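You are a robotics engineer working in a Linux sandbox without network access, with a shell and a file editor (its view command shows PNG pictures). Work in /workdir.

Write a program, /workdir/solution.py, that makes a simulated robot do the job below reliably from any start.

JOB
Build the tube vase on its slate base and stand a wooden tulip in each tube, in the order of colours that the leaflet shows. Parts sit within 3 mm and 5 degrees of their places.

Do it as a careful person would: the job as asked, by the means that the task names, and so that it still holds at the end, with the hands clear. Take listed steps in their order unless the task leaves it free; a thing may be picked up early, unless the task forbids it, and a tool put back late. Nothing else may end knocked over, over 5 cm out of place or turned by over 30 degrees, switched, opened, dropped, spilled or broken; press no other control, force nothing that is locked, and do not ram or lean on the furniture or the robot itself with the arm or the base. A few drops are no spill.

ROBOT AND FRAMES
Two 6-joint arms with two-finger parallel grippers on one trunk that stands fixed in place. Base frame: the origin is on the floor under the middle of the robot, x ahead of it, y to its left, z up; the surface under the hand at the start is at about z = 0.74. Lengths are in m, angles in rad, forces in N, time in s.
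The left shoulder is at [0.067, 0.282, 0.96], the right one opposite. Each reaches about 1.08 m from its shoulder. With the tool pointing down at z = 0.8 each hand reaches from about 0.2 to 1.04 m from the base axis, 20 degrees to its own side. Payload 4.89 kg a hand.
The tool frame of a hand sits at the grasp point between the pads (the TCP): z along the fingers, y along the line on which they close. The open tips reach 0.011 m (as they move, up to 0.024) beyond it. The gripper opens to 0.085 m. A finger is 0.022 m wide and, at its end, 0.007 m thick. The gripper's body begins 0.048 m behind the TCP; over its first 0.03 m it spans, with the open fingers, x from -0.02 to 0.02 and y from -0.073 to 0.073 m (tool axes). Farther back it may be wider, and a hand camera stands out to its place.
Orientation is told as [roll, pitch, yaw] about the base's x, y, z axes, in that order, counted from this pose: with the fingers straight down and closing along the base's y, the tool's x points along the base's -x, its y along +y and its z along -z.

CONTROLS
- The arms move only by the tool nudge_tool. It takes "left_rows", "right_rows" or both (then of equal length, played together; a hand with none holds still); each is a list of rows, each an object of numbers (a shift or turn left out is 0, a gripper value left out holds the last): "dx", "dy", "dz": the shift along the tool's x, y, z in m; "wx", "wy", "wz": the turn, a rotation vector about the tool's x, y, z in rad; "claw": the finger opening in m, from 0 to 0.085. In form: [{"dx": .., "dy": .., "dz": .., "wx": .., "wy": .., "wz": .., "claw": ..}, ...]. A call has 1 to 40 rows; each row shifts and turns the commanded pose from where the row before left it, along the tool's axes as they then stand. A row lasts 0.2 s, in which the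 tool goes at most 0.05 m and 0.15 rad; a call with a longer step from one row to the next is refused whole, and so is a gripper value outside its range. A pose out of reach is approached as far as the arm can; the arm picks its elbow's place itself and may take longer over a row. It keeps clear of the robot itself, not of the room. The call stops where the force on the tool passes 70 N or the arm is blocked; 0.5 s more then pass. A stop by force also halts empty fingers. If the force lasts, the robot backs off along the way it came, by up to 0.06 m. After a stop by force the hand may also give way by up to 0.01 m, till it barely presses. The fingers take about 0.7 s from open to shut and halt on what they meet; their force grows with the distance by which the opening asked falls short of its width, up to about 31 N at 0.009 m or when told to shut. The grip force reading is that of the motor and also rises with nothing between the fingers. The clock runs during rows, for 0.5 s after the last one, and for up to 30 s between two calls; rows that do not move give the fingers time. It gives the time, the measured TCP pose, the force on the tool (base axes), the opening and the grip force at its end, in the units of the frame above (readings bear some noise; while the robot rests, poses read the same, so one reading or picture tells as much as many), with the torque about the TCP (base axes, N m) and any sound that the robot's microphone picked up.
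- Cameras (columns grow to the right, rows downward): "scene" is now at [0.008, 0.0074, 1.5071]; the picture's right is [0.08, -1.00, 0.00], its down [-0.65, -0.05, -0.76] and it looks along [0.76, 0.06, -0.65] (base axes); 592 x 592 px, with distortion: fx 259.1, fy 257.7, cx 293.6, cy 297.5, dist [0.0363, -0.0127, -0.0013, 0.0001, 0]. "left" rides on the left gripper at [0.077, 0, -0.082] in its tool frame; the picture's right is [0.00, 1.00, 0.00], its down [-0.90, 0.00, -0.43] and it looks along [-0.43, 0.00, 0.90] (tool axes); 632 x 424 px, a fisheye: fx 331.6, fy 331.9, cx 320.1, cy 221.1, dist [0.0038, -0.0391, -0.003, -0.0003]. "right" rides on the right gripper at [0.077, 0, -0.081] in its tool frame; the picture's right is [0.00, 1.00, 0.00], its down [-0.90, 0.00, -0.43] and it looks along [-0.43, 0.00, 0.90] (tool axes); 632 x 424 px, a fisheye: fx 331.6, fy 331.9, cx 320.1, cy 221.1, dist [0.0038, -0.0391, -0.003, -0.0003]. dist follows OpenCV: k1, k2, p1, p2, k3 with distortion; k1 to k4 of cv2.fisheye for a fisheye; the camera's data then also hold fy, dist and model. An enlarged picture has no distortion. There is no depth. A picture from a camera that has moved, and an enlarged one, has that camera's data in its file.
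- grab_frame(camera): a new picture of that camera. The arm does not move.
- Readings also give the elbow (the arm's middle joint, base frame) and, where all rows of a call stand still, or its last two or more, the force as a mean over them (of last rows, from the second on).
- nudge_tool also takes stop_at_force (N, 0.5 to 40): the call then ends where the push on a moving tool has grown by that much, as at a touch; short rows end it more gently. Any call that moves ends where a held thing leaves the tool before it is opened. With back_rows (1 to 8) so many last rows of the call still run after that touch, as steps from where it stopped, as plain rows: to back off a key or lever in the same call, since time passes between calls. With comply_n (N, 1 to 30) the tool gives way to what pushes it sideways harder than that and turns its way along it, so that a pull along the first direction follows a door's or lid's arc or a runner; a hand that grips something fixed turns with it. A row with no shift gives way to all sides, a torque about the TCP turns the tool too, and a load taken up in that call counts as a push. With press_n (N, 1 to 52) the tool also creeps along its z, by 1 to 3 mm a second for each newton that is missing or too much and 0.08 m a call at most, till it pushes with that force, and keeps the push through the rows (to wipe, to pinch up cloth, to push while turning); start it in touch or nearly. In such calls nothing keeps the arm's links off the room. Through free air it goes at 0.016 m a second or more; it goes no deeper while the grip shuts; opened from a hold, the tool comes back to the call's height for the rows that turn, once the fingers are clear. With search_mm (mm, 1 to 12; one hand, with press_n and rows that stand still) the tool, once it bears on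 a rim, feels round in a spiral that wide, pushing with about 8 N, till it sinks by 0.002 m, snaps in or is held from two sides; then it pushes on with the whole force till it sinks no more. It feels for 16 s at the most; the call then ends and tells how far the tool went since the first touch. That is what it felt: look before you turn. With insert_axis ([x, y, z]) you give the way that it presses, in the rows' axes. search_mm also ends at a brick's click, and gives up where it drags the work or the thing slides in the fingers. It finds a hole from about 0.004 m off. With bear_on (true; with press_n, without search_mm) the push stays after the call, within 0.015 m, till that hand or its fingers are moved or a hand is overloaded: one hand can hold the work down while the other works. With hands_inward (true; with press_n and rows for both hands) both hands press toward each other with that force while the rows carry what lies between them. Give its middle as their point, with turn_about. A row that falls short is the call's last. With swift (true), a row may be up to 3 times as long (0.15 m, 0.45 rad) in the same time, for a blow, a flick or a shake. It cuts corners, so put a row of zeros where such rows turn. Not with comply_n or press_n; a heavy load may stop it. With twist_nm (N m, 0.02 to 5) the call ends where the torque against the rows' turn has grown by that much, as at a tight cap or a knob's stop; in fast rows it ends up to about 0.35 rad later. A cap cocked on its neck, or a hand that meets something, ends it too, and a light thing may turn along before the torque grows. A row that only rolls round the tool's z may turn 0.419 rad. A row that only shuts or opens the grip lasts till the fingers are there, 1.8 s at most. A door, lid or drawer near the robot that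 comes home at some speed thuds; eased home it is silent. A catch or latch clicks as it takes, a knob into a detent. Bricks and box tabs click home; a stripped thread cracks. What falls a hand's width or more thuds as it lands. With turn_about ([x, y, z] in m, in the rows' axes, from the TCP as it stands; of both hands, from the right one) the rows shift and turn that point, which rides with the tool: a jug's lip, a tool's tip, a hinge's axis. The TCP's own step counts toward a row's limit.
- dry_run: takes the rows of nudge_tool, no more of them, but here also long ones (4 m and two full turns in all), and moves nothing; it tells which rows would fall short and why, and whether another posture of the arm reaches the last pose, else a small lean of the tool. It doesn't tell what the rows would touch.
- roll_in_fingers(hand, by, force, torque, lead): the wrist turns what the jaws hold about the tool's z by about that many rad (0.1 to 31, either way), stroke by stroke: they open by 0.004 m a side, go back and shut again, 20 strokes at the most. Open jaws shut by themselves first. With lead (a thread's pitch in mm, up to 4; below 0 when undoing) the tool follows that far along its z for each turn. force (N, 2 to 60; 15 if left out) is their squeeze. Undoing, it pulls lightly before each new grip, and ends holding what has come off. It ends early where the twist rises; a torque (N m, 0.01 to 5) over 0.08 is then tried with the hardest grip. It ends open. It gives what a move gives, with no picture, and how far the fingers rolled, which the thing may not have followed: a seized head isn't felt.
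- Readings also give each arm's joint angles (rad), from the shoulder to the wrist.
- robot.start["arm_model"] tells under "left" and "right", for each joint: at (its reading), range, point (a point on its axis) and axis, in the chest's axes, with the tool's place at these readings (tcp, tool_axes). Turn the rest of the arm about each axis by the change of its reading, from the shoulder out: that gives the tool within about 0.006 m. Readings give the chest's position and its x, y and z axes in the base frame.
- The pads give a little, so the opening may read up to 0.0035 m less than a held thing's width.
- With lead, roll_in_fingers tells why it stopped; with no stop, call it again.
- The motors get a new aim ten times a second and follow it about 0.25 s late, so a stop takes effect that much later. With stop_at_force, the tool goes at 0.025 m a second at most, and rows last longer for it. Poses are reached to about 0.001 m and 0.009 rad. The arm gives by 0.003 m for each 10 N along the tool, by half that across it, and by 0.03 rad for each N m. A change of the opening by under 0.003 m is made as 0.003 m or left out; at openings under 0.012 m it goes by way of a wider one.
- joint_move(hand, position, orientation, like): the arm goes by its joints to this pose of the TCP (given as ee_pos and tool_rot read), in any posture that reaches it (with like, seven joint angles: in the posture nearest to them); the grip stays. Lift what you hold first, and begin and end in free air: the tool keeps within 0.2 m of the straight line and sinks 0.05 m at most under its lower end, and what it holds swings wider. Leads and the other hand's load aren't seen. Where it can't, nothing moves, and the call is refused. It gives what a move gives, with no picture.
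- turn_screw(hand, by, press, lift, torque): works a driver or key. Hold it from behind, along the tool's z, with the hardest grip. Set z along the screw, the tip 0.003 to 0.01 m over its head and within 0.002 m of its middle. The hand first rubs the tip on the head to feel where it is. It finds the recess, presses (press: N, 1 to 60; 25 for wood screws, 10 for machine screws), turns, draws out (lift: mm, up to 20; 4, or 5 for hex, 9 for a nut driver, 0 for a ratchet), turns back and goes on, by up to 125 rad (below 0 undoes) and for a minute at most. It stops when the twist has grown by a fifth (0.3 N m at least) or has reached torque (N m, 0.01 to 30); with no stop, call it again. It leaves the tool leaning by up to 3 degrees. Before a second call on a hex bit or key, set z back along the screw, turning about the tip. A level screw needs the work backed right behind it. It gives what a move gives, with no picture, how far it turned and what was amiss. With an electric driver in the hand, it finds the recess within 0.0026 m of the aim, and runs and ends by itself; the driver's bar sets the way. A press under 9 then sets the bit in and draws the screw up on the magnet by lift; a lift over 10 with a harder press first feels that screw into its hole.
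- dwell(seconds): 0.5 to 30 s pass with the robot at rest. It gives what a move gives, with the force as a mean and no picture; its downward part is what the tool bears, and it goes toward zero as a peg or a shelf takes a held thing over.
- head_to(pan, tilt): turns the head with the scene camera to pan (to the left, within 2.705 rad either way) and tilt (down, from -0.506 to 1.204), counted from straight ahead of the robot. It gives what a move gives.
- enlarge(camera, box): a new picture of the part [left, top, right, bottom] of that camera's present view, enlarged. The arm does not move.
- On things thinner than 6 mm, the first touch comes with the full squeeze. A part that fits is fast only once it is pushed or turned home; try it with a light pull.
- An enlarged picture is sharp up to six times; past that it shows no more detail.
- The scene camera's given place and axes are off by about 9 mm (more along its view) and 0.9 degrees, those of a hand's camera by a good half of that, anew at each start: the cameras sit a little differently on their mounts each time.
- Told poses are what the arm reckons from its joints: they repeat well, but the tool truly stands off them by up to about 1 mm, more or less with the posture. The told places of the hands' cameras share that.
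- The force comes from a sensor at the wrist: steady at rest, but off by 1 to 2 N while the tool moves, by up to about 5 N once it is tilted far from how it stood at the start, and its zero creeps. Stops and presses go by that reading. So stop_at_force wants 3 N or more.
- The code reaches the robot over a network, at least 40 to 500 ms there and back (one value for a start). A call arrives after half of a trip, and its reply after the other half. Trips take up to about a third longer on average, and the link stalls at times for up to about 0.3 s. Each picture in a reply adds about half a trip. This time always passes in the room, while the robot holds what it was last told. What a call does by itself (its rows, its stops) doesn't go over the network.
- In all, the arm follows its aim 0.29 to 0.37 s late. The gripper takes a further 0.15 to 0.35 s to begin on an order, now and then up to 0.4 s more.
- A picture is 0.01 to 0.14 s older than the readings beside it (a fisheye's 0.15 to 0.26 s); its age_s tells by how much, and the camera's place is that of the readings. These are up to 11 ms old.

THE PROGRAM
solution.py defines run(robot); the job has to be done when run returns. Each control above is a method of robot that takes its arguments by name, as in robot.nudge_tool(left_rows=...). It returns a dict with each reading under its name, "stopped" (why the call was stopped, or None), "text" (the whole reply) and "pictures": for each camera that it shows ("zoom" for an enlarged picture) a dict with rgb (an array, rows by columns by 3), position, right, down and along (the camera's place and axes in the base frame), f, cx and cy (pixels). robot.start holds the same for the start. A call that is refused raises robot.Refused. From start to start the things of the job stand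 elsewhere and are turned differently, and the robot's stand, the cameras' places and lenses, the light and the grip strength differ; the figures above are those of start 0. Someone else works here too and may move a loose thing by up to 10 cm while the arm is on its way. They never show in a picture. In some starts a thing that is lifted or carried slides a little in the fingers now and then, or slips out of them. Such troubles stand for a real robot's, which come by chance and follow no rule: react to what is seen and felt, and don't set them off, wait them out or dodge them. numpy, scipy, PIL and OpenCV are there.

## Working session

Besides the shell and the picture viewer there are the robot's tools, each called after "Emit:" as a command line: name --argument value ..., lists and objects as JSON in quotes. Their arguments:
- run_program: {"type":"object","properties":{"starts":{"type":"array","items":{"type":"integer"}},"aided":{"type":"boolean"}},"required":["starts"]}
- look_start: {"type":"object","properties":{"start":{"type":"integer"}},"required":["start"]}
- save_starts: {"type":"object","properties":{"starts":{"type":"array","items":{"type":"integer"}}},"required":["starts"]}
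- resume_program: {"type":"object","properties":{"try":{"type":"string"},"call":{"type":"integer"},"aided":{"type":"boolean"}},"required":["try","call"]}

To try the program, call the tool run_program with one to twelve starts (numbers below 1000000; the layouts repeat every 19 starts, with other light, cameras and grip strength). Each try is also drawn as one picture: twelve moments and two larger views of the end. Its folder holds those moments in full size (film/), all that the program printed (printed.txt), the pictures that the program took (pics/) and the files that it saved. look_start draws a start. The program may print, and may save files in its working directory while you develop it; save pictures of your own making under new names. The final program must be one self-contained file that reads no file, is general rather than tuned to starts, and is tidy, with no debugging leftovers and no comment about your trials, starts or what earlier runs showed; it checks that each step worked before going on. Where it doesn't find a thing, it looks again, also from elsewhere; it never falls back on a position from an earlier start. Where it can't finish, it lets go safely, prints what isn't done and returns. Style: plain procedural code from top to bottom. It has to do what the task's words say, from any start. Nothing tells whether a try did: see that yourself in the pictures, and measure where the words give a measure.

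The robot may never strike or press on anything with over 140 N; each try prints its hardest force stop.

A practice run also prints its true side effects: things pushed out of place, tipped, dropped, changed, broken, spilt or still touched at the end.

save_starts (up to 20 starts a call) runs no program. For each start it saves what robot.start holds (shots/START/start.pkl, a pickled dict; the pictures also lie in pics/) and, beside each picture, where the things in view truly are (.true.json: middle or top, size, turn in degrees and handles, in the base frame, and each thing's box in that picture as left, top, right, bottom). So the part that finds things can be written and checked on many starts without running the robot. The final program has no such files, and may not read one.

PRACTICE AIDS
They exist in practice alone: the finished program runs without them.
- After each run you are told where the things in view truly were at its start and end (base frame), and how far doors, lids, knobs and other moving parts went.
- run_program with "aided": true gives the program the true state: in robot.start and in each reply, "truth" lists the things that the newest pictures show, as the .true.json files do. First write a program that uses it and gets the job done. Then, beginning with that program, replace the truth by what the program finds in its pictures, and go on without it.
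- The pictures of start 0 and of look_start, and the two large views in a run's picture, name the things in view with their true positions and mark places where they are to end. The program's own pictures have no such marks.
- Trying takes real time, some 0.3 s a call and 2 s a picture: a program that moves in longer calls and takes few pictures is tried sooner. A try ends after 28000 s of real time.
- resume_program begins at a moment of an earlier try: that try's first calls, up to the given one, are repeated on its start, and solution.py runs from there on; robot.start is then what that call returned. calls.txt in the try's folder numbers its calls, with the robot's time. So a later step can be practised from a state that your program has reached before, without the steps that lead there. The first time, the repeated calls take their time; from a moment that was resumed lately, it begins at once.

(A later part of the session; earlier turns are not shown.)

```bash
cd /workdir; cut -c1-200 runs/031_start107/log.txt | grep -v "there \|side"
```

```text
#1 seat [0.8001 -0.0871 0.7606]
#2 watch 0.8319 [0.761 -0.2603 0.8736] ([0.7833 -0.6216 0] 1.107e-17)
#5 look 0.592 [1.66 -4.496 3.459] [0.761 3.553] E(1.6 -0.1 2.4 tilt 4) [[0.802, -0.084, 0.886]]
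#7 gap 0.0325 [-1.2 0.9 -0.5]
#9 look 0.6279 [1.149 -5.593 3.625] [0.9061 3.847] E(1.4 -0.5 2.5 tilt 4) [[0.802, -0.084, 0.886]]
#14   miss [0.0012 0.0056]
#16 look 0.6298 [-3.256 2.362 6.222] [0.701 -0.7281] E(0.4 -0.3 2.3 tilt 1) [[0.798, -0.086, 0.889]]
#20   miss [0.0008 0.0056]
#22 look 0.6346 [1.776 -3.478 5.457] [-0.4264 1.153] E(0.9 -1.1 2.6 tilt 0) [[0.8, -0.087, 0.888]]
#26   miss [0.0003 0.004]
#28 look 0.6534 [-2.741 1.632 5.479] [0.837 -0.4727] E(0.2 -0.5 2.6 tilt 1) [[0.799, -0.086, 0.888]]
#32   miss [0.0011 0.0091]
#34 look 0.6178 [2.54 -1.398 4.207] [-0.8586 0.4644] E(0.8 -1.6 2.3 tilt 1) [[0.8, -0.086, 0.887]]
#38   miss [0.0006 0.0041]
#40 look 0.644 [-0.8686 3.226 4.972] [0.3498 -1.015] E(0.1 -0.1 2.1 tilt 1) [[0.8, -0.086, 0.888]]
#44   miss [0.0007 0.0053]
#46 look 0.6632 [-0.8718 0.7614 5.84] [0.2691 -0.2602] E(0.9 0.1 2.0 tilt 0) [[0.799, -0.087, 0.889]]
#48 force -0.1 [-0.8822 0.8506 5.841] [0.2497 -0.2792]
#49 force -0.3 [-0.7875 0.9559 4.641] [0.2497 -0.2792]
#50 force -0.5 [-0.7875 0.9559 4.641] [0.2497 -0.2792]
#51 force -0.5 [-0.7874 0.956 3.641] [0.2497 -0.2792]
#52 force -0.2 [-0.7874 0.956 3.641] [0.2497 -0.2792]
#53 force 2.3 [-0.9927 0.9362 3.241] [0.2494 -0.2795]
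#55 look 0.6523 [-1.45 -0.2752 3.281] [0.4034 0.1265] E(0.6 -0.1 2.4 tilt 0) [[0.799, -0.087, 0.886]]
#58 look 0.6247 [-0.0047 -0.3759 3.618] [2.046 -1.521] E(1.4 -1.0 2.6 tilt 3) [[0.803, -0.09, 0.886]]
#61 look 0.6106 [0.527 1.026 4.139] [1.891 -2.176] E(1.6 -1.1 3.1 tilt 3) [[0.803, -0.09, 0.886]]
#63 gap 0.0325
#65 look 0.5672 [-1.141 -1.941 4.057] [2.359 -1.408] E(0.8 -1.3 3.1 tilt 3) [[0.803, -0.091, 0.886]]
#70   miss [0.0007 0.0098]
#72 look 0.6132 [4.791 0.1652 4.812] [-1.768 0.0729] E(1.1 -1.9 1.9 tilt 2) [[0.8, -0.085, 0.888]]
#76   miss [0.0006 0.0048]
#78 look 0.7124 [1.357 3.485 4.953] [-0.3489 -1.084] E(0.8 -0.0 2.1 tilt 1) [[0.8, -0.086, 0.888]]
#82   miss [0.001 0.0116]
#84 look 0.6127 [1.7 -2.36 5.925] [-0.2157 0.9096] E(1.3 -1.6 2.1 tilt 0) [[0.8, -0.086, 0.889]]
#88   miss [0.0004 0.0077]
#90 look 0.7068 [-2.262 4.68 5.652] [0.5015 -1.45] E(1.0 -0.5 1.8 tilt 1) [[0.798, -0.085, 0.889]]
#94   miss [0.0009 0.0015]
#96 look 0.6331 [-0.5786 -5.261 6.307] [0.2338 1.514] E(1.0 -1.1 2.4 tilt 0) [[0.799, -0.088, 0.889]]
#100   miss [0.0006 0.002]
#102 look 0.6972 [0.9398 3.609 5.193] [-0.1996 -1.256] E(0.7 -0.3 2.3 tilt 1) [[0.8, -0.086, 0.888]]
#104 force -0.1 [0.9451 3.509 5.293] [-0.1996 -1.256]
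#105 force 0.2 [0.84 3.603 4.193] [-0.1996 -1.256]
#106 force 0 [0.84 3.603 4.193] [-0.1996 -1.256]
#107 force -0.2 [0.84 3.603 4.193] [-0.1996 -1.256]
#108 force 1.4 [1.31 3.438 3.419] [-0.3455 -1.165]
#110 look 0.6473 [4.418 1.981 3.171] [-1.238 -0.8342] E(1.9 -1.1 2.3 tilt 1) [[0.8, -0.086, 0.886]]
#113 look 0.6918 [-0.0807 -1.248 3.56] [1.45 -0.9943] E(0.0 -1.7 2.6 tilt 3) [[0.803, -0.089, 0.886]]
#116 look 0.6225 [1.979 2.917 4.073] [0.9478 -3.278] E(0.9 -0.5 3.0 tilt 3) [[0.803, -0.091, 0.886]]
#118 gap 0.032
#120 look 0.6142 [2.348 3.662 3.876] [0.8231 -3.649] E(1.0 -0.6 2.8 tilt 4) [[0.803, -0.091, 0.886]]
#125   miss [0.0003 0.0045]
#127 look 0.6291 [2.155 -3.065 4.99] [-0.6319 0.9965] E(1.9 -1.1 2.1 tilt 0) [[0.799, -0.087, 0.888]]
#131   miss [0.0007 0.0022]
#133 look 0.6889 [-0.9602 2.792 5.815] [0.4355 -0.9494] E(1.2 -0.4 1.9 tilt 1) [[0.799, -0.086, 0.889]]
#137   miss [0.0016 0.0012]
#139 look 0.6108 [1.618 -3.338 4.561] [-0.2315 0.8623] E(1.2 -0.7 1.7 tilt 0) [[0.8, -0.088, 0.888]]
#143   miss [0.001 0.0035]
#145 look 0.6628 [-0.314 1.869 6.019] [0.259 -0.882] E(0.4 -0.2 2.1 tilt 1) [[0.8, -0.087, 0.889]]
#149   miss [0.0009 0.0046]
#151 look 0.6647 [1.905 -3.847 4.943] [-0.55 1.416] E(0.8 -0.9 2.0 tilt 0) [[0.8, -0.087, 0.888]]
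#154   miss [0.0003 0.0014]
#156 look 0.6805 [-1.134 4.205 5.415] [0.1778 -1.479] E(0.4 -0.1 2.5 tilt 1) [[0.799, -0.086, 0.888]]
#158 force -0.3 [-1.134 4.205 5.415] [0.1778 -1.479]
#159 force -0.2 [-1.334 4.195 4.615] [0.1778 -1.479]
#160 force -0.1 [-1.334 4.195 4.615] [0.1778 -1.479]
#161 force 0.1 [-1.231 4.219 3.515] [0.1807 -1.479]
#162 force 0.2 [-1.234 4.2 3.515] [0.1778 -1.479]
#163 force 2.8 [-0.9207 4.128 3.534] [0.0761 -1.432]
#165 look 0.6065 [-1.152 4.252 3.537] [0.2087 -1.273] E(0.5 0.4 2.6 tilt 1) [[0.799, -0.086, 0.886]]
#168 look 0.5552 [0.1111 -0.7008 2.18] [1.717 -1.454] E(0.8 -1.2 1.2 tilt 4) [[0.803, -0.09, 0.886]]
#171 look 0.6502 [-0.6748 2.916 4.135] [2.244 -3.143] E(1.1 -1.3 3.0 tilt 4) [[0.803, -0.09, 0.886]]
#173 gap 0.0325
#175 look 0.6079 [-3.946 -2.342 4.665] [3.46 -1.347] E(0.4 -1.6 3.5 tilt 4) [[0.803, -0.091, 0.886]]
#180   miss [0.0007 0.0054]
#182 look 0.6902 [2.485 5.395 4.302] [-0.9907 -1.972] E(0.5 -0.0 2.4 tilt 2) [[0.8, -0.086, 0.887]]
#186   miss [0.001 0.0082]
#188 look 0.6779 [-2.5 -2.47 6.469] [0.797 1.038] E(0.4 -0.3 2.6 tilt 0) [[0.799, -0.087, 0.889]]
#190   miss [0.0004 0.0025]
#192 look 0.6745 [0.0571 0.2759 5.628] [-0.0316 -0.0815] E(0.1 -0.0 2.8 tilt 1) [[0.8, -0.087, 0.888]]
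#194 force -0.3 [0.157 0.2813 4.828] [-0.0316 -0.0815]
#195 force -0.1 [0.157 0.2813 4.828] [-0.0316 -0.0815]
#196 force 1.2 [1.315 -0.1082 3.939] [-0.048 0.0011]
#198 look 0.6906 [2.768 -1.587 3.506] [-0.5642 0.3938] E(0.6 -0.9 2.6 tilt 1) [[0.801, -0.087, 0.886]]
#201 look 0.6935 [0.17 1.002 3.663] [0.0559 -0.6349] E(0.4 -0.5 2.8 tilt 2) [[0.8, -0.087, 0.886]]
#204 look 0.6487 [2.37 -0.1751 3.691] [-1.983 -2.168] E(0.9 -0.9 2.7 tilt 4) [[0.797, -0.091, 0.886]]
```

```bash
cd /workdir; ls; ls dev dev/src; wc -l dev/src/*; ls runs | tail -20
```

```text
__pycache__
dev
mont.py
pics
runs
shots
solution.py
src
src_v1
src_v2
src_v3
start0
v
dev:
base0.py
build.sh
c1.py
c2.py
c3.py
c4.py
c5.py
c6.py
cal1.py
chk.py
chk2.py
d1.py
d2.py
d3.py
d4.py
e1.py
e2.py
ed.py
ef.py
f1.py
f10.py
f2.py
f3.py
f4.py
f5.py
f6.py
f7.py
f8.py
f9.py
fin.py
final_a.py
g1.py
g2.py
g3.py
g4.py
g5.py
g6.py
g7.py
g8.py
h1.py
h2.py
lg.sh
load.py
log.py
m1.py
m2.py
m3.py
m4.py
m5.py
meas1.py
mk1.py
mk2.py
p.npy
p1.py
p2.py
p3.py
p4.py
r1.py
r2.py
rec.py
resume.sh
sheet.py
show.py
show2.py
show3.py
strip.py
survey_only.sh
t1.py
t10.py
t11.py
t12.py
t2.py
t3.py
t4.py
t5.py
t6.py
t7.py
t8.py
t9.py
toppled.pkl
truthstate.py
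v1.py
v2.py
why.py
x1.py
x2.py
x3.py
x4.py
x5.py
023_start116
023_start117
023_start118
024_start119
024_start120
024_start121
024_start122
024_start123
024_start124
024_start125
024_start126
024_start127
024_start128
025_start123
026_start107
027_start107
028_start107
029_start107
030_start107
031_start107ls: cannot access 'dev/src': No such file or directory
wc: 'dev/src/*': No such file or directory
```

```bash
cd /workdir/dev; cat src/80_run*
```

```text
cat: 'src/80_run*': No such file or directory
```

```bash
cd /workdir; wc -l src/*; cat src/80_run*
```

```text
    80 src/10_head.py
   105 src/20_shapes.py
   294 src/30_vision.py
   287 src/40_motion.py
   142 src/50_survey.py
   131 src/55_finders.py
   171 src/57_seek.py
   197 src/58_stock.py
   197 src/60_plan.py
   283 src/70_handle.py
   170 src/80_run.py
  2057 total
# ---------------------------------------------------------------------------------------------
# The steps, and going on after one went wrong
# ---------------------------------------------------------------------------------------------

# The leaflet's steps: what they are called, the kind of part, and its place in the slate's frame.
ORDINALS = ("first", "second", "third", "fourth", "fifth")
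STEPS = ([(f"the {side} upright", "upright", shift(0, SIDE[side] * SLOT, SLATE_HEIGHT)) for side in HANDS]
         + [("the wide rail", "wide rail", shift(z=SLATE_HEIGHT + LOWER_STEP)),
            ("the narrow rail", "narrow rail", shift(z=SLATE_HEIGHT + UPPER_STEP))]
         + [(f"the {ordinal} tube from the left", "tube", shift(0, y, SLATE_HEIGHT - SOCKET_DEPTH))
            for ordinal, y in zip(ORDINALS, HOLES)]
         + [(f"the {ordinal} tulip from the right", "tulip", shift(0, y, SLATE_HEIGHT - SOCKET_DEPTH + TUBE_FLOOR))
            for ordinal, y in zip(ORDINALS, HOLES[::-1])])


def open_steps():
    return [step for step in STEPS if not any(np.allclose(step[2], place) for place in state["places"].values())]


def colour_gaps(name):
    """How unlike each of the leaflet's five colours a tulip is."""
    return np.array([np.linalg.norm(hue_of(dot) - hue_of(state["colours"][name])) for dot in state["wanted"]])


def hole_of(place):
    return np.abs(HOLES - place[1, 3]).argmin()


def share_out(names, places):
    """These tulips in the order in which their colours best match the leaflet's for these places."""
    unlike = [[colour_gaps(name)[hole_of(place)] ** 2 for name in names] for place in places]
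    return [names[index] for index in linear_sum_assignment(unlike)[1]]


def parts_for(kind, place):
    """The loose parts that may go to a place."""
    names = [name for name in state["things"] if kind_of(name) == kind and name not in state["places"]]
    if kind != "tulip":
        return names
    places = [other for _, other_kind, other in open_steps() if other_kind == kind]
    return [name for name, other in zip(share_out(names, places), places) if hole_of(other) == hole_of(place)]


def check_colours():
    """The loose tulips must have the colours that are still wanted; if they seem not to, they are all sought anew."""
    pairs = [(parts_for(kind, place)[0], place) for _, kind, place in open_steps() if kind == "tulip"]
    log('colours', [colour_gaps(name)[hole_of(place)] - colour_gaps(name).min() for name, place in pairs])
    if any(colour_gaps(name)[hole_of(place)] > colour_gaps(name).min() + 0.25 for name, place in pairs):
        for name, _ in pairs:
            lose(name, "tulip", pose_of(name))
        raise Trouble("the tulips' colours, as seen so far, are not those of the leaflet")


def put_down(hand):
    """Puts the held part where it came from or on free ground, so that it can be taken again; at worst, straight down."""
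    name, start = state["held"][hand][0], state["aim"][hand]
    kind, drop = kind_of(name), corners_of(kind_of(name), held_pose(hand))[:, 2].min() - state["table"]
    seat = seat_of(next(place for _, other, place in open_steps() if other == kind))
    ways = [(2, raised(held_pose(hand), -drop), raised(start, -drop), start, drop)]
    for rest, tool, stand_off in ways_to_rest(hand):
        height = next((height for height in (CARRY, 0.08, 0.12, 0.18) if route(hand, raised(tool, height))), None)
        if height is not None:
            note(name, kind, rest)
            ways.append((best_plan([name], seat) is None, rest, tool, stand_off, height))
            note(name, kind, None)
        if ways[-1][0] == 0:
            break
    worth, rest, tool, stand_off, height = min(ways, key=lambda way: way[0])
    log('put down', name, worth, middle_of(kind, rest), rest[:3, 2], lean_and_spin(tool), height)
    if worth < 2:
        travel(hand, raised(tool, height))
    feel(hand, [raised(tool, level) for level in (*np.arange(height, 0.007, -0.004), *np.arange(0.006, -0.003, -0.001))], 7)
    log('put', (tool_pose(hand) - tool)[:3, 3] * 1000, state["readings"][hand + "_wrist_force"])
    set_fingers(hand, finger_gap(hand) + 2 * ROOM[kind])
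    state["held"][hand] = None
    note(name, kind, rest)
    move(hand, [raised(state["aim"][hand], CLEAR), stand_off], pace=0.4)


def clear_hands():
    """Lets things come to rest, notes what has left the fingers, puts down what has not, and parks both hands."""
    state["readings"] = state["robot"].dwell(seconds=1.5)
    for hand in HANDS:
        state["aim"][hand] = tool_pose(hand)
        if state["held"][hand]:
            set_fingers(hand, 0.0)
        if state["held"][hand] and finger_gap(hand) < 0.003:
            name = state["held"][hand][0]
            lose(name, kind_of(name), held_pose(hand))
            state["held"][hand] = None
        if finger_gap(hand) < 0.08:
            lift_clear(hand)
    for hand in sorted(HANDS, key=lambda hand: state["held"][hand] is not None):
        if state["held"][hand]:
            put_down(hand)
        park(hand)


def check_seats():
    """Looks at the seats that were filled last, down to a part that is there, and at the next for parts that slid in."""
    borne = None
    for name, place in reversed(list(state["places"].items())):
        if borne in (None, kind_of(name)):
            if is_seated(name, place):
                borne = kind_of(name)
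            else:
                del state["places"][name]
                lose(name, kind_of(name), seat_of(place))
    set_slate(pose_of("slate"))
    for _, kind, place in open_steps():
        for name in [name for name in parts_for(kind, place) if pose_of(name) is None or apart(pose_of(name), seat_of(place)) < 0.02][:1]:
            if is_seated(name, place):
                set_seated(name, place)


def add_part(kind, place):
    """Brings a part to its place, or first to where it can be taken better."""
    if kind == "tulip":
        check_colours()
    names = parts_for(kind, place)
    plan = best_plan(names, seat_of(place))
    if plan is not None:
        pick(*plan)
        return assemble(plan[1], place)
    plan = best_rescue(names)
    if plan is None:
        raise Trouble(f"no hand can take a {kind} where it lies")
    name, hand = plan[:2]
    pick(*plan)
    put_down(hand)
    park(hand)
    lose(name, kind, pose_of(name))
    find_lost()


def build():
    """Does the steps in their order. After trouble, and at the end, it looks how things stand."""
    unsure = False
    for _ in range(len(STEPS) + 16):
        try:
            if unsure or not open_steps():
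                clear_hands()
                check_vase()
                check_seats()
                take_stock()
                unsure = False
                if not open_steps():
                    return
            snapshot()  # dev
            add_part(*open_steps()[0][1:])
        except (Trouble, state["robot"].Refused) as trouble:
            log('TROUBLE', str(trouble))
            print(f"Trouble: {trouble}.")
            unsure = True
    clear_hands()


def run(robot):
    try:
        if resumed(robot): set_slate(pose_of("slate")); return build()  # dev
        begin(robot)
        survey()
        build()
    except (Trouble, Impasse, robot.Refused) as trouble:
        print(f"Stopped: {trouble}.")
    undone = [title for title, _, _ in open_steps()]
    standing = [name for name in TULIPS if name in state["places"]]
    if not undone and share_out(standing, [state["places"][name] for name in standing]) != standing:
        undone.append("the order of the colours")
    print("Not done: " + ", ".join(undone) + "." if undone else "The vase is built and the tulips stand in the leaflet's order.")
```

```bash
cd /workdir; cat src/70_handle*
```

```text
# ---------------------------------------------------------------------------------------------
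# Taking a part and fitting it
# ---------------------------------------------------------------------------------------------

def seat_of(place):
    return pose_of("slate") @ place


def check_grip(hand, name, width):
    if not width - 0.0045 < finger_gap(hand) < width + 0.0035:
        raise Trouble(f"the fingers are {1000 * finger_gap(hand):.0f} mm apart, and the {name} is {1000 * width:.0f} mm across")


def lift_clear(hand):
    """Goes up till the fingers and their load are free of everything, and inward where the reach asks for it."""
    start, balls, boxes = state["aim"][hand], carried_balls(hand), obstacles()
    inward = unit(state["shoulder"][hand][:2] - start[:2, 3])
    for pull, height in itertools.product((0.0, 0.02, 0.06), np.arange(CARRY, 0.2, 0.015)):
        goal = shift(*pull * inward, height) @ start
        if crowding(hand, [goal], balls, boxes) < np.inf:
            return move(hand, [goal], pace=0.4)


def pick(name, hand, held_at, stand_off):
    kind, opening = kind_of(name), opening_for(kind_of(name), held_at)
    state["tried"].append(pose_of(name) @ held_at)
    park(OTHER[hand])
    travel(hand, stand_off, opening)
    for reach in (0.012, 0.004):
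        if not spot([hand], name, reach):
            raise Trouble(f"the {name} is no longer where it was")
        tool = pose_of(name) @ held_at
        settle(hand, raised(tool, CLEAR))
    feel(hand, [raised(tool, height) for height in (0.025, 0.02, 0.015, 0.011, 0.008, 0.005, 0.003, 0.0015, 0.0)], 6)
    log('down', (tool_pose(hand) - tool)[:3, 3] * 1000, bool(state["readings"]["stopped"]))
    if state["readings"]["stopped"] and apart(tool_pose(hand), tool) > 0.003:
        raise Trouble(f"the fingers met something on their way down to the {name}")
    set_fingers(hand, 0.0)
    log('gap', finger_gap(hand), state["readings"][hand + "_grip_force"], state["readings"][hand + "_wrist_force"])
    try:
        check_grip(hand, name, width_of(kind, held_at))
    except Trouble:
        set_fingers(hand, opening)
        raise
    slip = twist_of(inverse(tool_pose(hand)) @ tool)
    state["held"][hand] = (name, step_of(slip * (1, 0, 1, 0, 1, 0)) @ inverse(held_at))
    state["taken from"][name] = (pose_of(name), tool)
    note(name, kind, None)
    lift_clear(hand)
    measure_hold(hand)


def held_pose(hand):
    return tool_pose(hand) @ state["held"][hand][1]


def cover_of_vase(hand):
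    kind = kind_of(state["held"][hand][0])
    return all_but("slate", *state["places"]) + ([] if kind == "tube" else placed_boxes(kind, held_pose(hand)))


def watch(hand, later):
    """Brings the free hand's camera to see the held part from the side, where its sliding shows best."""
    free, kind, part = OTHER[hand], kind_of(state["held"][hand][0]), held_pose(hand)
    points = apply(part, part_balls(kind)[:, :3])
    points = np.vstack([points, np.tile(raised(part, -0.04)[:3, 3], (len(points) // 2, 1))])
    target, cover, options = points.mean(axis=0), covering_boxes(free, [hand]) + all_but("slate", *state["places"]), []
    for heading, lean, spin in itertools.product(np.arange(-2.1, 2.2, 0.3), (0.15, 0.4, 0.7, 1.0), (0.0, 1.0)):
        for distance, aside in itertools.product((0.26, 0.33, 0.43), (0.0, -0.35, 0.35)):
            pose = looking(free, target, distance, leaning(heading, lean, spin * heading), aside)
            eye = (pose @ state["mount"][free])[:3, 3]
            slant = 1 - abs(unit(target - eye) @ tool_pose(hand)[:3, 1])
            options.append((3 * slant + 2 * distance + 0.2 * abs(aside) + 0.5 * apart(pose, tool_pose(free)), eye, pose))
    boxes, balls, best, least = obstacles(arm=hand, later=later), gripper_balls(0.085), None, np.inf
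    for cost, eye, pose in sorted(options, key=lambda option: option[0]):
        if cost < least:
            cost += crowding(free, [pose], balls, boxes, room=0.04)
        if cost < least:
            cost += 4 * hidden(eye, points, cover).mean()
        if cost < least and route(free, pose, 0.085) is not None:
            best, least = pose, cost
    log('watch', least, best is not None and best[:3, 3], best is not None and lean_and_spin(best))
    if best is not None and apart(best, state["aim"][free]) > 0.03:
        travel(free, best, 0.085)


def measure_vase(hand, seat, camera):
    """Looks where the vase stands, just before this hand adds to it."""
    guess, kind, cover = pose_of("slate"), kind_of(state["held"][hand][0]), cover_of_vase(hand)
    pictures = close_ups("vase", guess, [camera])
    if kind in ("upright", "tube"):
        pictures.append(photograph(camera, patch(seat[:3, 3], 0.055, 0.06, ENTRIES[kind][0])))
    pivot = shift(*seat[:2, 3], guess[2, 3]) @ turn(z=yaw_of(guess))
    pose = search(pictures, "vase", guess, pivot, (0.006, 0.006, 0, 0, 0, 0.02), 0.001, cover)
    pose, _, _ = refine(pictures, "vase", pose, pivot, np.array([0.005, 0.005, 0.0001, 0.0002, 0.0002, 0.02]), cover)
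    log('vase', twist_of(inverse(pivot) @ pose @ inverse(guess) @ pivot) * 1000, truth_error("slate", pose))
    if not is_there(pictures, "vase", pose, cover):
        raise Trouble("the vase no longer stands as it did")
    set_slate(pose)


def side_view(hand, seat):
    """The free hand's picture of the held part and its seat, set straight by the vase that it shows."""
    kind, slate = kind_of(state["held"][hand][0]), pose_of("slate")
    picture = photograph(OTHER[hand], np.vstack([corners_of(kind, held_pose(hand), 0.025), patch(seat[:3, 3], 0.05, 0.06, -0.02)]))
    pose, share, _ = refine([picture], "vase", slate, seat, np.array([0.001, 0.001, 0.001, 0.0002, 0.0002, 0.001]), cover_of_vase(hand))
    log('  side', (pose @ inverse(slate) @ seat - seat)[:3, 3] * 1000, share)
    if share > 0.35:
        picture["told"] = slate @ inverse(pose) @ picture["told"]
    return picture


def find_hold(hand):
    """Seeks a part that has swung or slid far in the fingers, and notes how it lies there if it is found."""
    name, hold = state["held"][hand]
    kind, tool = kind_of(name), tool_pose(hand)
    pivot = tool @ pinch_of(hand) @ turn(y=np.arctan2(*hold[[0, 2], long_axis(kind)]))
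    pictures = [unexplained(photograph(camera, around(pivot[:3, 3], 0.18))) for camera in CAMERAS]
    body, fits = np.array([ball for ball in gripper_balls(finger_gap(hand)) if ball[2] < -0.05]), [(-1.0, tool @ hold)]
    for swung in [pivot @ turn(y=swing) for swing in np.arange(-1.8, 1.9, 0.3)]:
        guess = swung @ inverse(pivot) @ tool @ hold
        score, pose = fit_freely(pictures, kind, search(pictures, kind, guess, swung, (0.012, 0, 0.11, 0, 0.16, 0), 0.003, all_but()))
        inside = apply(inverse(tool) @ pose, part_balls(kind)[:, None, :3])
        past_body = kind == "tulip" and (inverse(tool) @ pose)[0, 2] * hold[0, 2] < 0
        if not past_body and (np.linalg.norm(inside - body[:, :3], axis=2) > 0.7 * body[:, 3]).all():
            fits.append((score, pose))
    _, pose = max(fits, key=lambda fit: fit[0])
    log('far hold', twist_of(inverse(pivot) @ pose @ inverse(tool @ hold) @ pivot) * 1000, [round(fit[0], 2) for fit in fits], truth_error(kind, pose))
    if is_there(pictures, kind, pose, all_but()):
        state["held"][hand] = (name, inverse(tool) @ pose)


def measure_hold(hand, seat=None):
    """Looks at how the part now lies in the fingers, in which it may have slid and turned."""
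    name, hold = state["held"][hand]
    kind, tool, cover = kind_of(name), tool_pose(hand), all_but(name)
    guess = tool @ hold
    check_grip(hand, name, width_of(kind, inverse(hold)))
    pictures = close_ups(kind, guess, CAMERAS if seat is None else [hand], 0.025) + ([] if seat is None else [side_view(hand, seat)])
    pivot = shift(*(tool @ pinch_of(hand))[:3, 3]) @ turn(z=yaw_of(tool @ turn(z=np.pi / 2)) - np.pi / 2)
    fits = []
    for ranges, favour in (((0.002, 0, 0.002, 0, 0.02, 0), 1.15), ((0.01, 0, 0.006 if "rail" in kind else 0.028, 0, 0.3, 0), 1.0)):
        pose = search(pictures, kind, guess, pivot, ranges, 0.001, cover)
        pose, _, _ = refine(pictures, kind, pose, pivot, np.array([0.002, 0.001, 0.002, 0.003, 0.02, 0.003]), cover)
        possible = seat is None or pose[2, 3] > seat[2, 3] - 0.008
        fits.append((possible * favour * sum(likeness(picture, kind, pose, pose[None], 0.0007, cover)[0] for picture in pictures), pose))
    _, pose = max(fits, key=lambda fit: fit[0])
    log('hold', name, twist_of(inverse(pivot) @ pose @ inverse(guess) @ pivot) * 1000, [fit[0] for fit in fits], truth_error(kind, guess), truth_error(kind, pose))
    seen = is_there(pictures, kind, pose, cover)
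    if seen:
        state["held"][hand] = (name, inverse(tool) @ pose)
    if not seen or np.linalg.norm(twist_of(inverse(guess) @ pose)[3:]) > 0.11:
        find_hold(hand)
        raise Trouble(f"the {name} does not lie in the fingers as it should")


def misfit(hand, seat):
    """How far the held part is beside its seat, how far it has yet to go down, and by what angle it leans."""
    kind, pose = kind_of(state["held"][hand][0]), inverse(seat) @ held_pose(hand)
    return np.hypot(*pose[:2, 3]), pose[2, 3] - last_height(kind, inverse(state["held"][hand][1])), np.arccos(min(1.0, pose[2, 2]))


def lower(hand, seat):
    """Lowers the held part till it bears on something, slowly where it enters an opening."""
    kind, start = kind_of(state["held"][hand][0]), state["aim"][hand]
    top = height = (start @ state["held"][hand][1])[2, 3] - seat[2, 3]
    last, poses = last_height(kind, inverse(state["held"][hand][1])), []
    while height > (last if last > 0.002 else -0.004):
        near = min(abs(height - 0.001 - entry) for entry in (*ENTRIES[kind], last))
        height -= np.clip(near - 0.003, 0.001, 0.005)
        poses.append(raised(start, height - top))
    feel(hand, poses, PUSH[kind])
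    log('lowered', (tool_pose(hand)[:2, 3] - start[:2, 3]) * 1000, np.array(misfit(hand, seat)) * 1000, state["readings"][hand + "_wrist_force"], bool(state["readings"]["stopped"]))


def feel_round(hand, kind):
    """Feels for the opening in a small spiral while the part bears on its rim."""
    before = tool_pose(hand)
    play(hand, [], rest=5, press_n=PUSH[kind], search_mm=3.0, insert_axis=[float(v) for v in -before[2, :3]])
    state["aim"][hand] = tool_pose(hand)
    log('searched', (tool_pose(hand) - before)[:3, 3] * 1000, state["readings"][hand + "_wrist_force"])


def over_seat(hand, place, spin, height):
    """The tool's pose that puts the held part at this height over its opening."""
    name, hold = state["held"][hand]
    return raised(seat_of(place) @ spin @ inverse(hold), ENTRIES[kind_of(name)][0] + height)


def stand_up(hand, goal):
    """Turns a lying part upright, as high as the goal but well back from the vase, and looks how it is held then."""
    start = state["aim"][hand]
    inward = unit(state["shoulder"][hand][:2] - start[:2, 3])
    for pull, share in itertools.product((0.1, 0.05, 0.0), (1.0, 0.7)):
        via = shift(*share * (start - goal)[:2, 3] + pull * inward) @ goal
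        if crowding(hand, [via], carried_balls(hand), obstacles(arm=OTHER[hand])) < 1 and route(hand, via):
            travel(hand, via)
            return measure_hold(hand)


def line_up(hand, place):
    """Brings the held part just over its opening. Gives the way out for the hand, from where it lets go."""
    name, hold = state["held"][hand]
    kind = kind_of(name)
    cost, spin, stand_off = best_place(hand, kind, inverse(hold), seat_of(place), obstacles())
    if cost == np.inf:
        raise Trouble(f"the {name} cannot be brought to its place as it is held")
    last = raised(seat_of(place) @ spin @ inverse(hold), last_height(kind, inverse(hold)))
    log('place', cost, lean_and_spin(last))
    if held_pose(hand)[2, 2] < 0.7:
        stand_up(hand, over_seat(hand, place, spin, CARRY))
    if "rail" in kind:
        travel(hand, shift(*-0.09 * pose_of("slate")[:3, 0]) @ over_seat(hand, place, spin, CARRY))
        measure_vase(hand, seat_of(place), hand)
    travel(hand, over_seat(hand, place, spin, CARRY))
    watch(hand, [last, stand_off])
    measure_hold(hand, seat_of(place))
    move(hand, [over_seat(hand, place, spin, HOVER[kind])], pace=0.4)
    if "rail" not in kind:
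        measure_vase(hand, seat_of(place), OTHER[hand] if kind == "tulip" else hand)
    measure_hold(hand, seat_of(place))
    settle(hand, over_seat(hand, place, spin, HOVER[kind] / 2))
    return inverse(last) @ stand_off


def insert(hand, seat):
    """Lowers the part that is lined up. Gives True once the cameras show it on its seat."""
    kind = kind_of(state["held"][hand][0])
    for attempt in range(3):
        lower(hand, seat)
        measure_hold(hand, seat)
        beside, left, lean = misfit(hand, seat)
        log('misfit', beside * 1000, left * 1000, lean)
        if max(beside, -left) > (0.007 if kind == "tulip" else 0.003) or lean > 0.045:
            return False
        if left < (0.005 if kind == "tulip" else 0.002):
            return True
        if attempt < 2 and kind != "tulip":
            feel_round(hand, kind)
    return False


def is_seated(name, place):
    """Looks whether a part that has been let go sits on its seat. A tulip may lean, and shows only above its tube."""
    kind, seat, cover = kind_of(name), seat_of(place), all_but(name)
    pictures = close_ups(kind, seat, CAMERAS, 0.03 if kind == "tulip" else 0.015)
    pivot, beside, lean, tolerance = seat @ shift(*middle_of(kind, np.eye(4))), 0.002, 0.015, 0.001
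    if kind == "tulip":
        cover.append((seat @ shift(z=TUBE_LENGTH / 2), np.array([0.02, 0.02, TUBE_LENGTH / 2]), 0))
        pivot, beside, lean, tolerance = seat @ shift(z=TUBE_LENGTH), 0.008, 0.11, 0.0014
    pose = search(pictures, kind, seat, pivot, (beside, beside, 0.007, lean, lean, 0), tolerance, cover)
    pose, _, _ = refine(pictures, kind, pose, pivot, np.array([0.001, 0.001, 0.003, 0.01, 0.01, 0.005]), cover)
    if kind == "tulip":
        state["colours"][name] = flower_colour(pictures[:1], pose)
    off = inverse(seat) @ pose
    log('seated', name, off[:3, 3] * 1000, np.degrees(np.arccos(min(1, off[2, 2]))), truth_error(kind, pose))
    return abs(off[2, 3]) < (0.008 if kind == "tulip" else 0.004) and is_there(pictures, kind, pose, cover)


def set_seated(name, place):
    state["places"][name] = place
    set_slate(pose_of("slate"))


def assemble(hand, place):
    name = state["held"][hand][0]
    kind = kind_of(name)
    for _ in range(3):
        way_back = line_up(hand, place)
        if insert(hand, seat_of(place)):
            break
        lift_clear(hand)
    else:
        raise Trouble(f"the {name} does not go down to its seat")
    set_fingers(hand, opening_for(kind, inverse(state["held"][hand][1]), leaving=True))
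    state["held"][hand] = None
    set_seated(name, place)
    tool = state["aim"][hand]
    move(hand, [raised(tool, 0.0 if kind == "tulip" else CLEAR), tool @ way_back], pace=0.5)
    if not is_seated(name, place):
        raise Trouble(f"the {name} has not stayed on its seat")
```

```bash
cd /workdir; cat dev/resume.sh; cat dev/build.sh; cat dev/log.py; cat /tmp/x2.py | head -40; cat src/10_head.py; ls runs/023_start107; grep -n "SNAP" runs/023_start107/printed.txt | head -30
```

```text
# usage: resume.sh RUN CALL [extra.py]
cd /workdir; sh dev/build.sh; [ -n "$3" ] && cat $3 >> solution.py
python - "$1" "$2" <<'P'
import sys,base64
open('/workdir/solution.py','a').write('\nSNAP = %r\n'%base64.b64encode(open(f'/workdir/runs/{sys.argv[1]}/snap_{sys.argv[2]}.pkl','rb').read()).decode())
P
cd /workdir; cat src/*.py dev/log.py dev/rec.py > solution.py; python -c "import ast;ast.parse(open('/workdir/solution.py').read())"


def _fmt(v):
    if isinstance(v, str): return v
    if isinstance(v, (bool, np.bool_)) or v is None: return str(v)
    try:
        a = np.asarray(v, float)
    except Exception:
        return '(' + ' '.join(_fmt(x) for x in v) + ')' if isinstance(v, (tuple, list)) else str(v)
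    if a.ndim == 0: return '%.4g' % a
    return '[' + ' '.join(_fmt(x) for x in np.round(a, 4)) + ']'
def log(*items):
    LOG.append('#%s ' % state.get('call', 0) + ' '.join(_fmt(v) for v in items))
    if ECHO: print(LOG[-1])
LOG = []; ECHO = False

_TN = {'slate': ('slate base', 0.012), 'upright': ('oak upright', 0.0505), 'wide rail': ('wide rail', 0.006), 'narrow rail': ('narrow rail', 0.006), 'tube': ('glass tube', 0.069), 'tulip': ('wooden tulip', 0.1245), 'vase': ('slate base', 0.012), 'block': ('none', 0)}
def truth_error(kind, pose):
    n, h = _TN[kind]; c = apply(pose, (0, 0, h))
    ts = [t for t in state.get('truth') or [] if t['name'] == n]
    if not ts: return 'T?'
    t = min(ts, key=lambda t: np.linalg.norm(c - t['centre']))
    e = (c - t['centre']) * 1000
    return 'E(%.1f %.1f %.1f tilt %s)' % (*e, t['tilt'])

SNAP = None
def snapshot():
    import pickle
    keep = {k: v for k, v in state.items() if k not in ('robot', 'truth', 'readings')}
    keep['lens'] = {c: {**p, 'rgb': p['rgb'].shape} for c, p in state['lens'].items()}
    if not ECHO: pickle.dump(keep, open('snap_%d.pkl' % state.get('call', 0), 'wb'))
    log('snapshot')
def resumed(robot):
    if SNAP is None: return False
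    import pickle, base64
    state.clear(); state.update(pickle.loads(base64.b64decode(SNAP)))
    state['lens'] = {c: {**p, 'rgb': np.zeros(p['rgb'], np.uint8)} for c, p in state['lens'].items()}
    state.setdefault('tried', []); state.setdefault('near bound', 0.55)
    state['robot'] = robot; state['readings'] = robot.dwell(seconds=0.5)
    return True

_w=width_of
def width_of(kind, held_at):
    return 2*HEAD_RADIUS if kind=="tulip" and held_at[2,3]>0.19 else _w(kind,held_at)
def tl(tag):
    log(tag, str([(t['centre'], t['tilt']) for t in state['truth'] if t['name']=='wooden tulip' and t['tilt']<45]))
def look(hand,name,seat,guess,wide):
    pictures=close_ups("tulip",guess,[hand],0.02)+close_ups("tulip",guess,[OTHER[hand]],0.02)
    pivot=shift(*apply(guess,(0,0,HEAD_MIDDLE))); cover=all_but(name)
    pose=search(pictures,"tulip",guess,pivot,(wide,wide,0.002,0.08*wide/0.012+0.02,0.08*wide/0.012+0.02,0),0.0012,cover)
    pose,share,_=refine(pictures,"tulip",pose,pivot,np.array([0.002,0.002,0.002,0.02,0.02,0]),cover)
    off=inverse(seat)@pose
    log('look',share,off[:3,3]*1000,np.degrees(off[:2,2]),truth_error("tulip",pose),str([t['centre'] for t in state['truth'] if t['name']=='wooden tulip' and t['tilt']<45]))
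    return pose
def build():
    name=[n for n in state['places'] if kind_of(n)=='tulip'][-1]; place=state['places'][name]; seat=seat_of(place); hand='left'
    log('seat',seat[:3,3])
    held_at=grip("tulip",1.35,HEAD_MIDDLE-0.013,0.011)
    boxes=obstacles([name])
    cost,spin,off=best_place(hand,"tulip",held_at,seat,boxes); held_at=spin@held_at
    tool=seat@held_at
    travel(hand,tool@shift(z=-0.05),0.06)
    state['held'][hand]=(name,inverse(tool@shift(z=-0.05))@seat); watch(hand,[tool]); state['held'][hand]=None
    pose=look(hand,name,seat,seat,0.012)
    tool=shift(*(apply(pose,(0,0,HEAD_MIDDLE))-apply(seat,(0,0,HEAD_MIDDLE))))@tool
    move(hand,[tool@shift(z=-0.04),tool],pace=0.3)
    set_fingers(hand,0.0); log('gap',finger_gap(hand),state['readings'][hand+'_wrist_force'])
    for attempt in range(4):
        pose=look(hand,name,seat,pose,0.003)
        for k in range(6):
            hold=inverse(tool_pose(hand))@pose
            goal=raised(seat,0.0055)@turn(z=yaw_of(inverse(seat)@pose))@inverse(hold)
            if k==0: move(hand,[raised(state['aim'][hand],0.003)],pace=0.3)
            settle(hand,goal); log('  miss',miss_of(hand,goal)); pose=look(hand,name,seat,tool_pose(hand)@hold,0.002)
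            off=inverse(seat)@pose
            if k and np.hypot(*off[:2,2])<0.004 and np.hypot(*off[:2,3])<0.0015: break
        hold=inverse(tool_pose(hand))@pose
        f0=state['robot'].dwell(seconds=0.6)[hand+'_wrist_force'][2]
        for h in range(14):
            play(hand,[raised(state['aim'][hand],-0.0005)],rest=3); f=state['readings'][hand+'_wrist_force'][2]-f0
"""Builds the tube vase on its slate base and stands a tulip in each tube.

Poses are 4 x 4 matrices in the robot's base frame, lengths are in metres. Every part is
found by matching the edges of its shape to enlarged pictures; every move is checked against
the arm's reach and against the parts found so far.
"""
import itertools

import cv2
import numpy as np
from scipy.optimize import least_squares, linear_sum_assignment
from scipy.spatial.transform import Rotation

HANDS = ("left", "right")
CAMERAS = ("scene", *HANDS)
OTHER = {"left": "right", "right": "left"}
SIDE = {"left": 1.0, "right": -1.0}
DOWN = np.diag([-1.0, 1.0, -1.0, 1.0])      # the tool's axes with the fingers straight down

state = {}      # the robot, its last readings, and all that is known of cameras and things


class Trouble(Exception):
    """A step did not work; the text says what was seen or felt."""


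class Impasse(Exception):
    """The job cannot go on; the text says why."""


# ---------------------------------------------------------------------------------------------
# Frames
# ---------------------------------------------------------------------------------------------

def shift(x=0.0, y=0.0, z=0.0):
    pose = np.eye(4)
    pose[:3, 3] = x, y, z
    return pose


def turn(x=0.0, y=0.0, z=0.0):
    """The turn by the rotation vector (x, y, z)."""
    pose = np.eye(4)
    pose[:3, :3] = cv2.Rodrigues(np.array([x, y, z], float))[0]
    return pose


def step_of(twist):
    return shift(*twist[:3]) @ turn(*twist[3:])


def twist_of(pose):
    return np.r_[pose[:3, 3], Rotation.from_matrix(pose[:3, :3]).as_rotvec()]


def inverse(pose):
    return np.linalg.inv(pose)


def apply(pose, points):
    return np.asarray(points) @ pose[:3, :3].T + pose[:3, 3]


def unit(vectors):
    return vectors / (np.linalg.norm(vectors, axis=-1, keepdims=True) + 1e-12)


def yaw_of(pose):
    return np.arctan2(pose[1, 0], pose[0, 0])


def apart(first, second):
    return np.linalg.norm(first[:3, 3] - second[:3, 3])


def leaning(heading, lean, spin=0.0):
    """Tool axes that point `lean` off straight down toward `heading`, spun about the fingers."""
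    return turn(z=heading) @ turn(y=-lean) @ turn(z=spin - heading) @ DOWN


calls.txt
film
film.png
log.txt
pics
printed.txt
rec.pkl
snap_102.pkl
snap_141.pkl
snap_180.pkl
snap_219.pkl
snap_259.pkl
snap_299.pkl
snap_339.pkl
snap_379.pkl
snap_418.pkl
snap_457.pkl
snap_499.pkl
snap_541.pkl
snap_588.pkl
snap_628.pkl
snap_64.pkl
snap_670.pkl
solution.py
state.pkl
```

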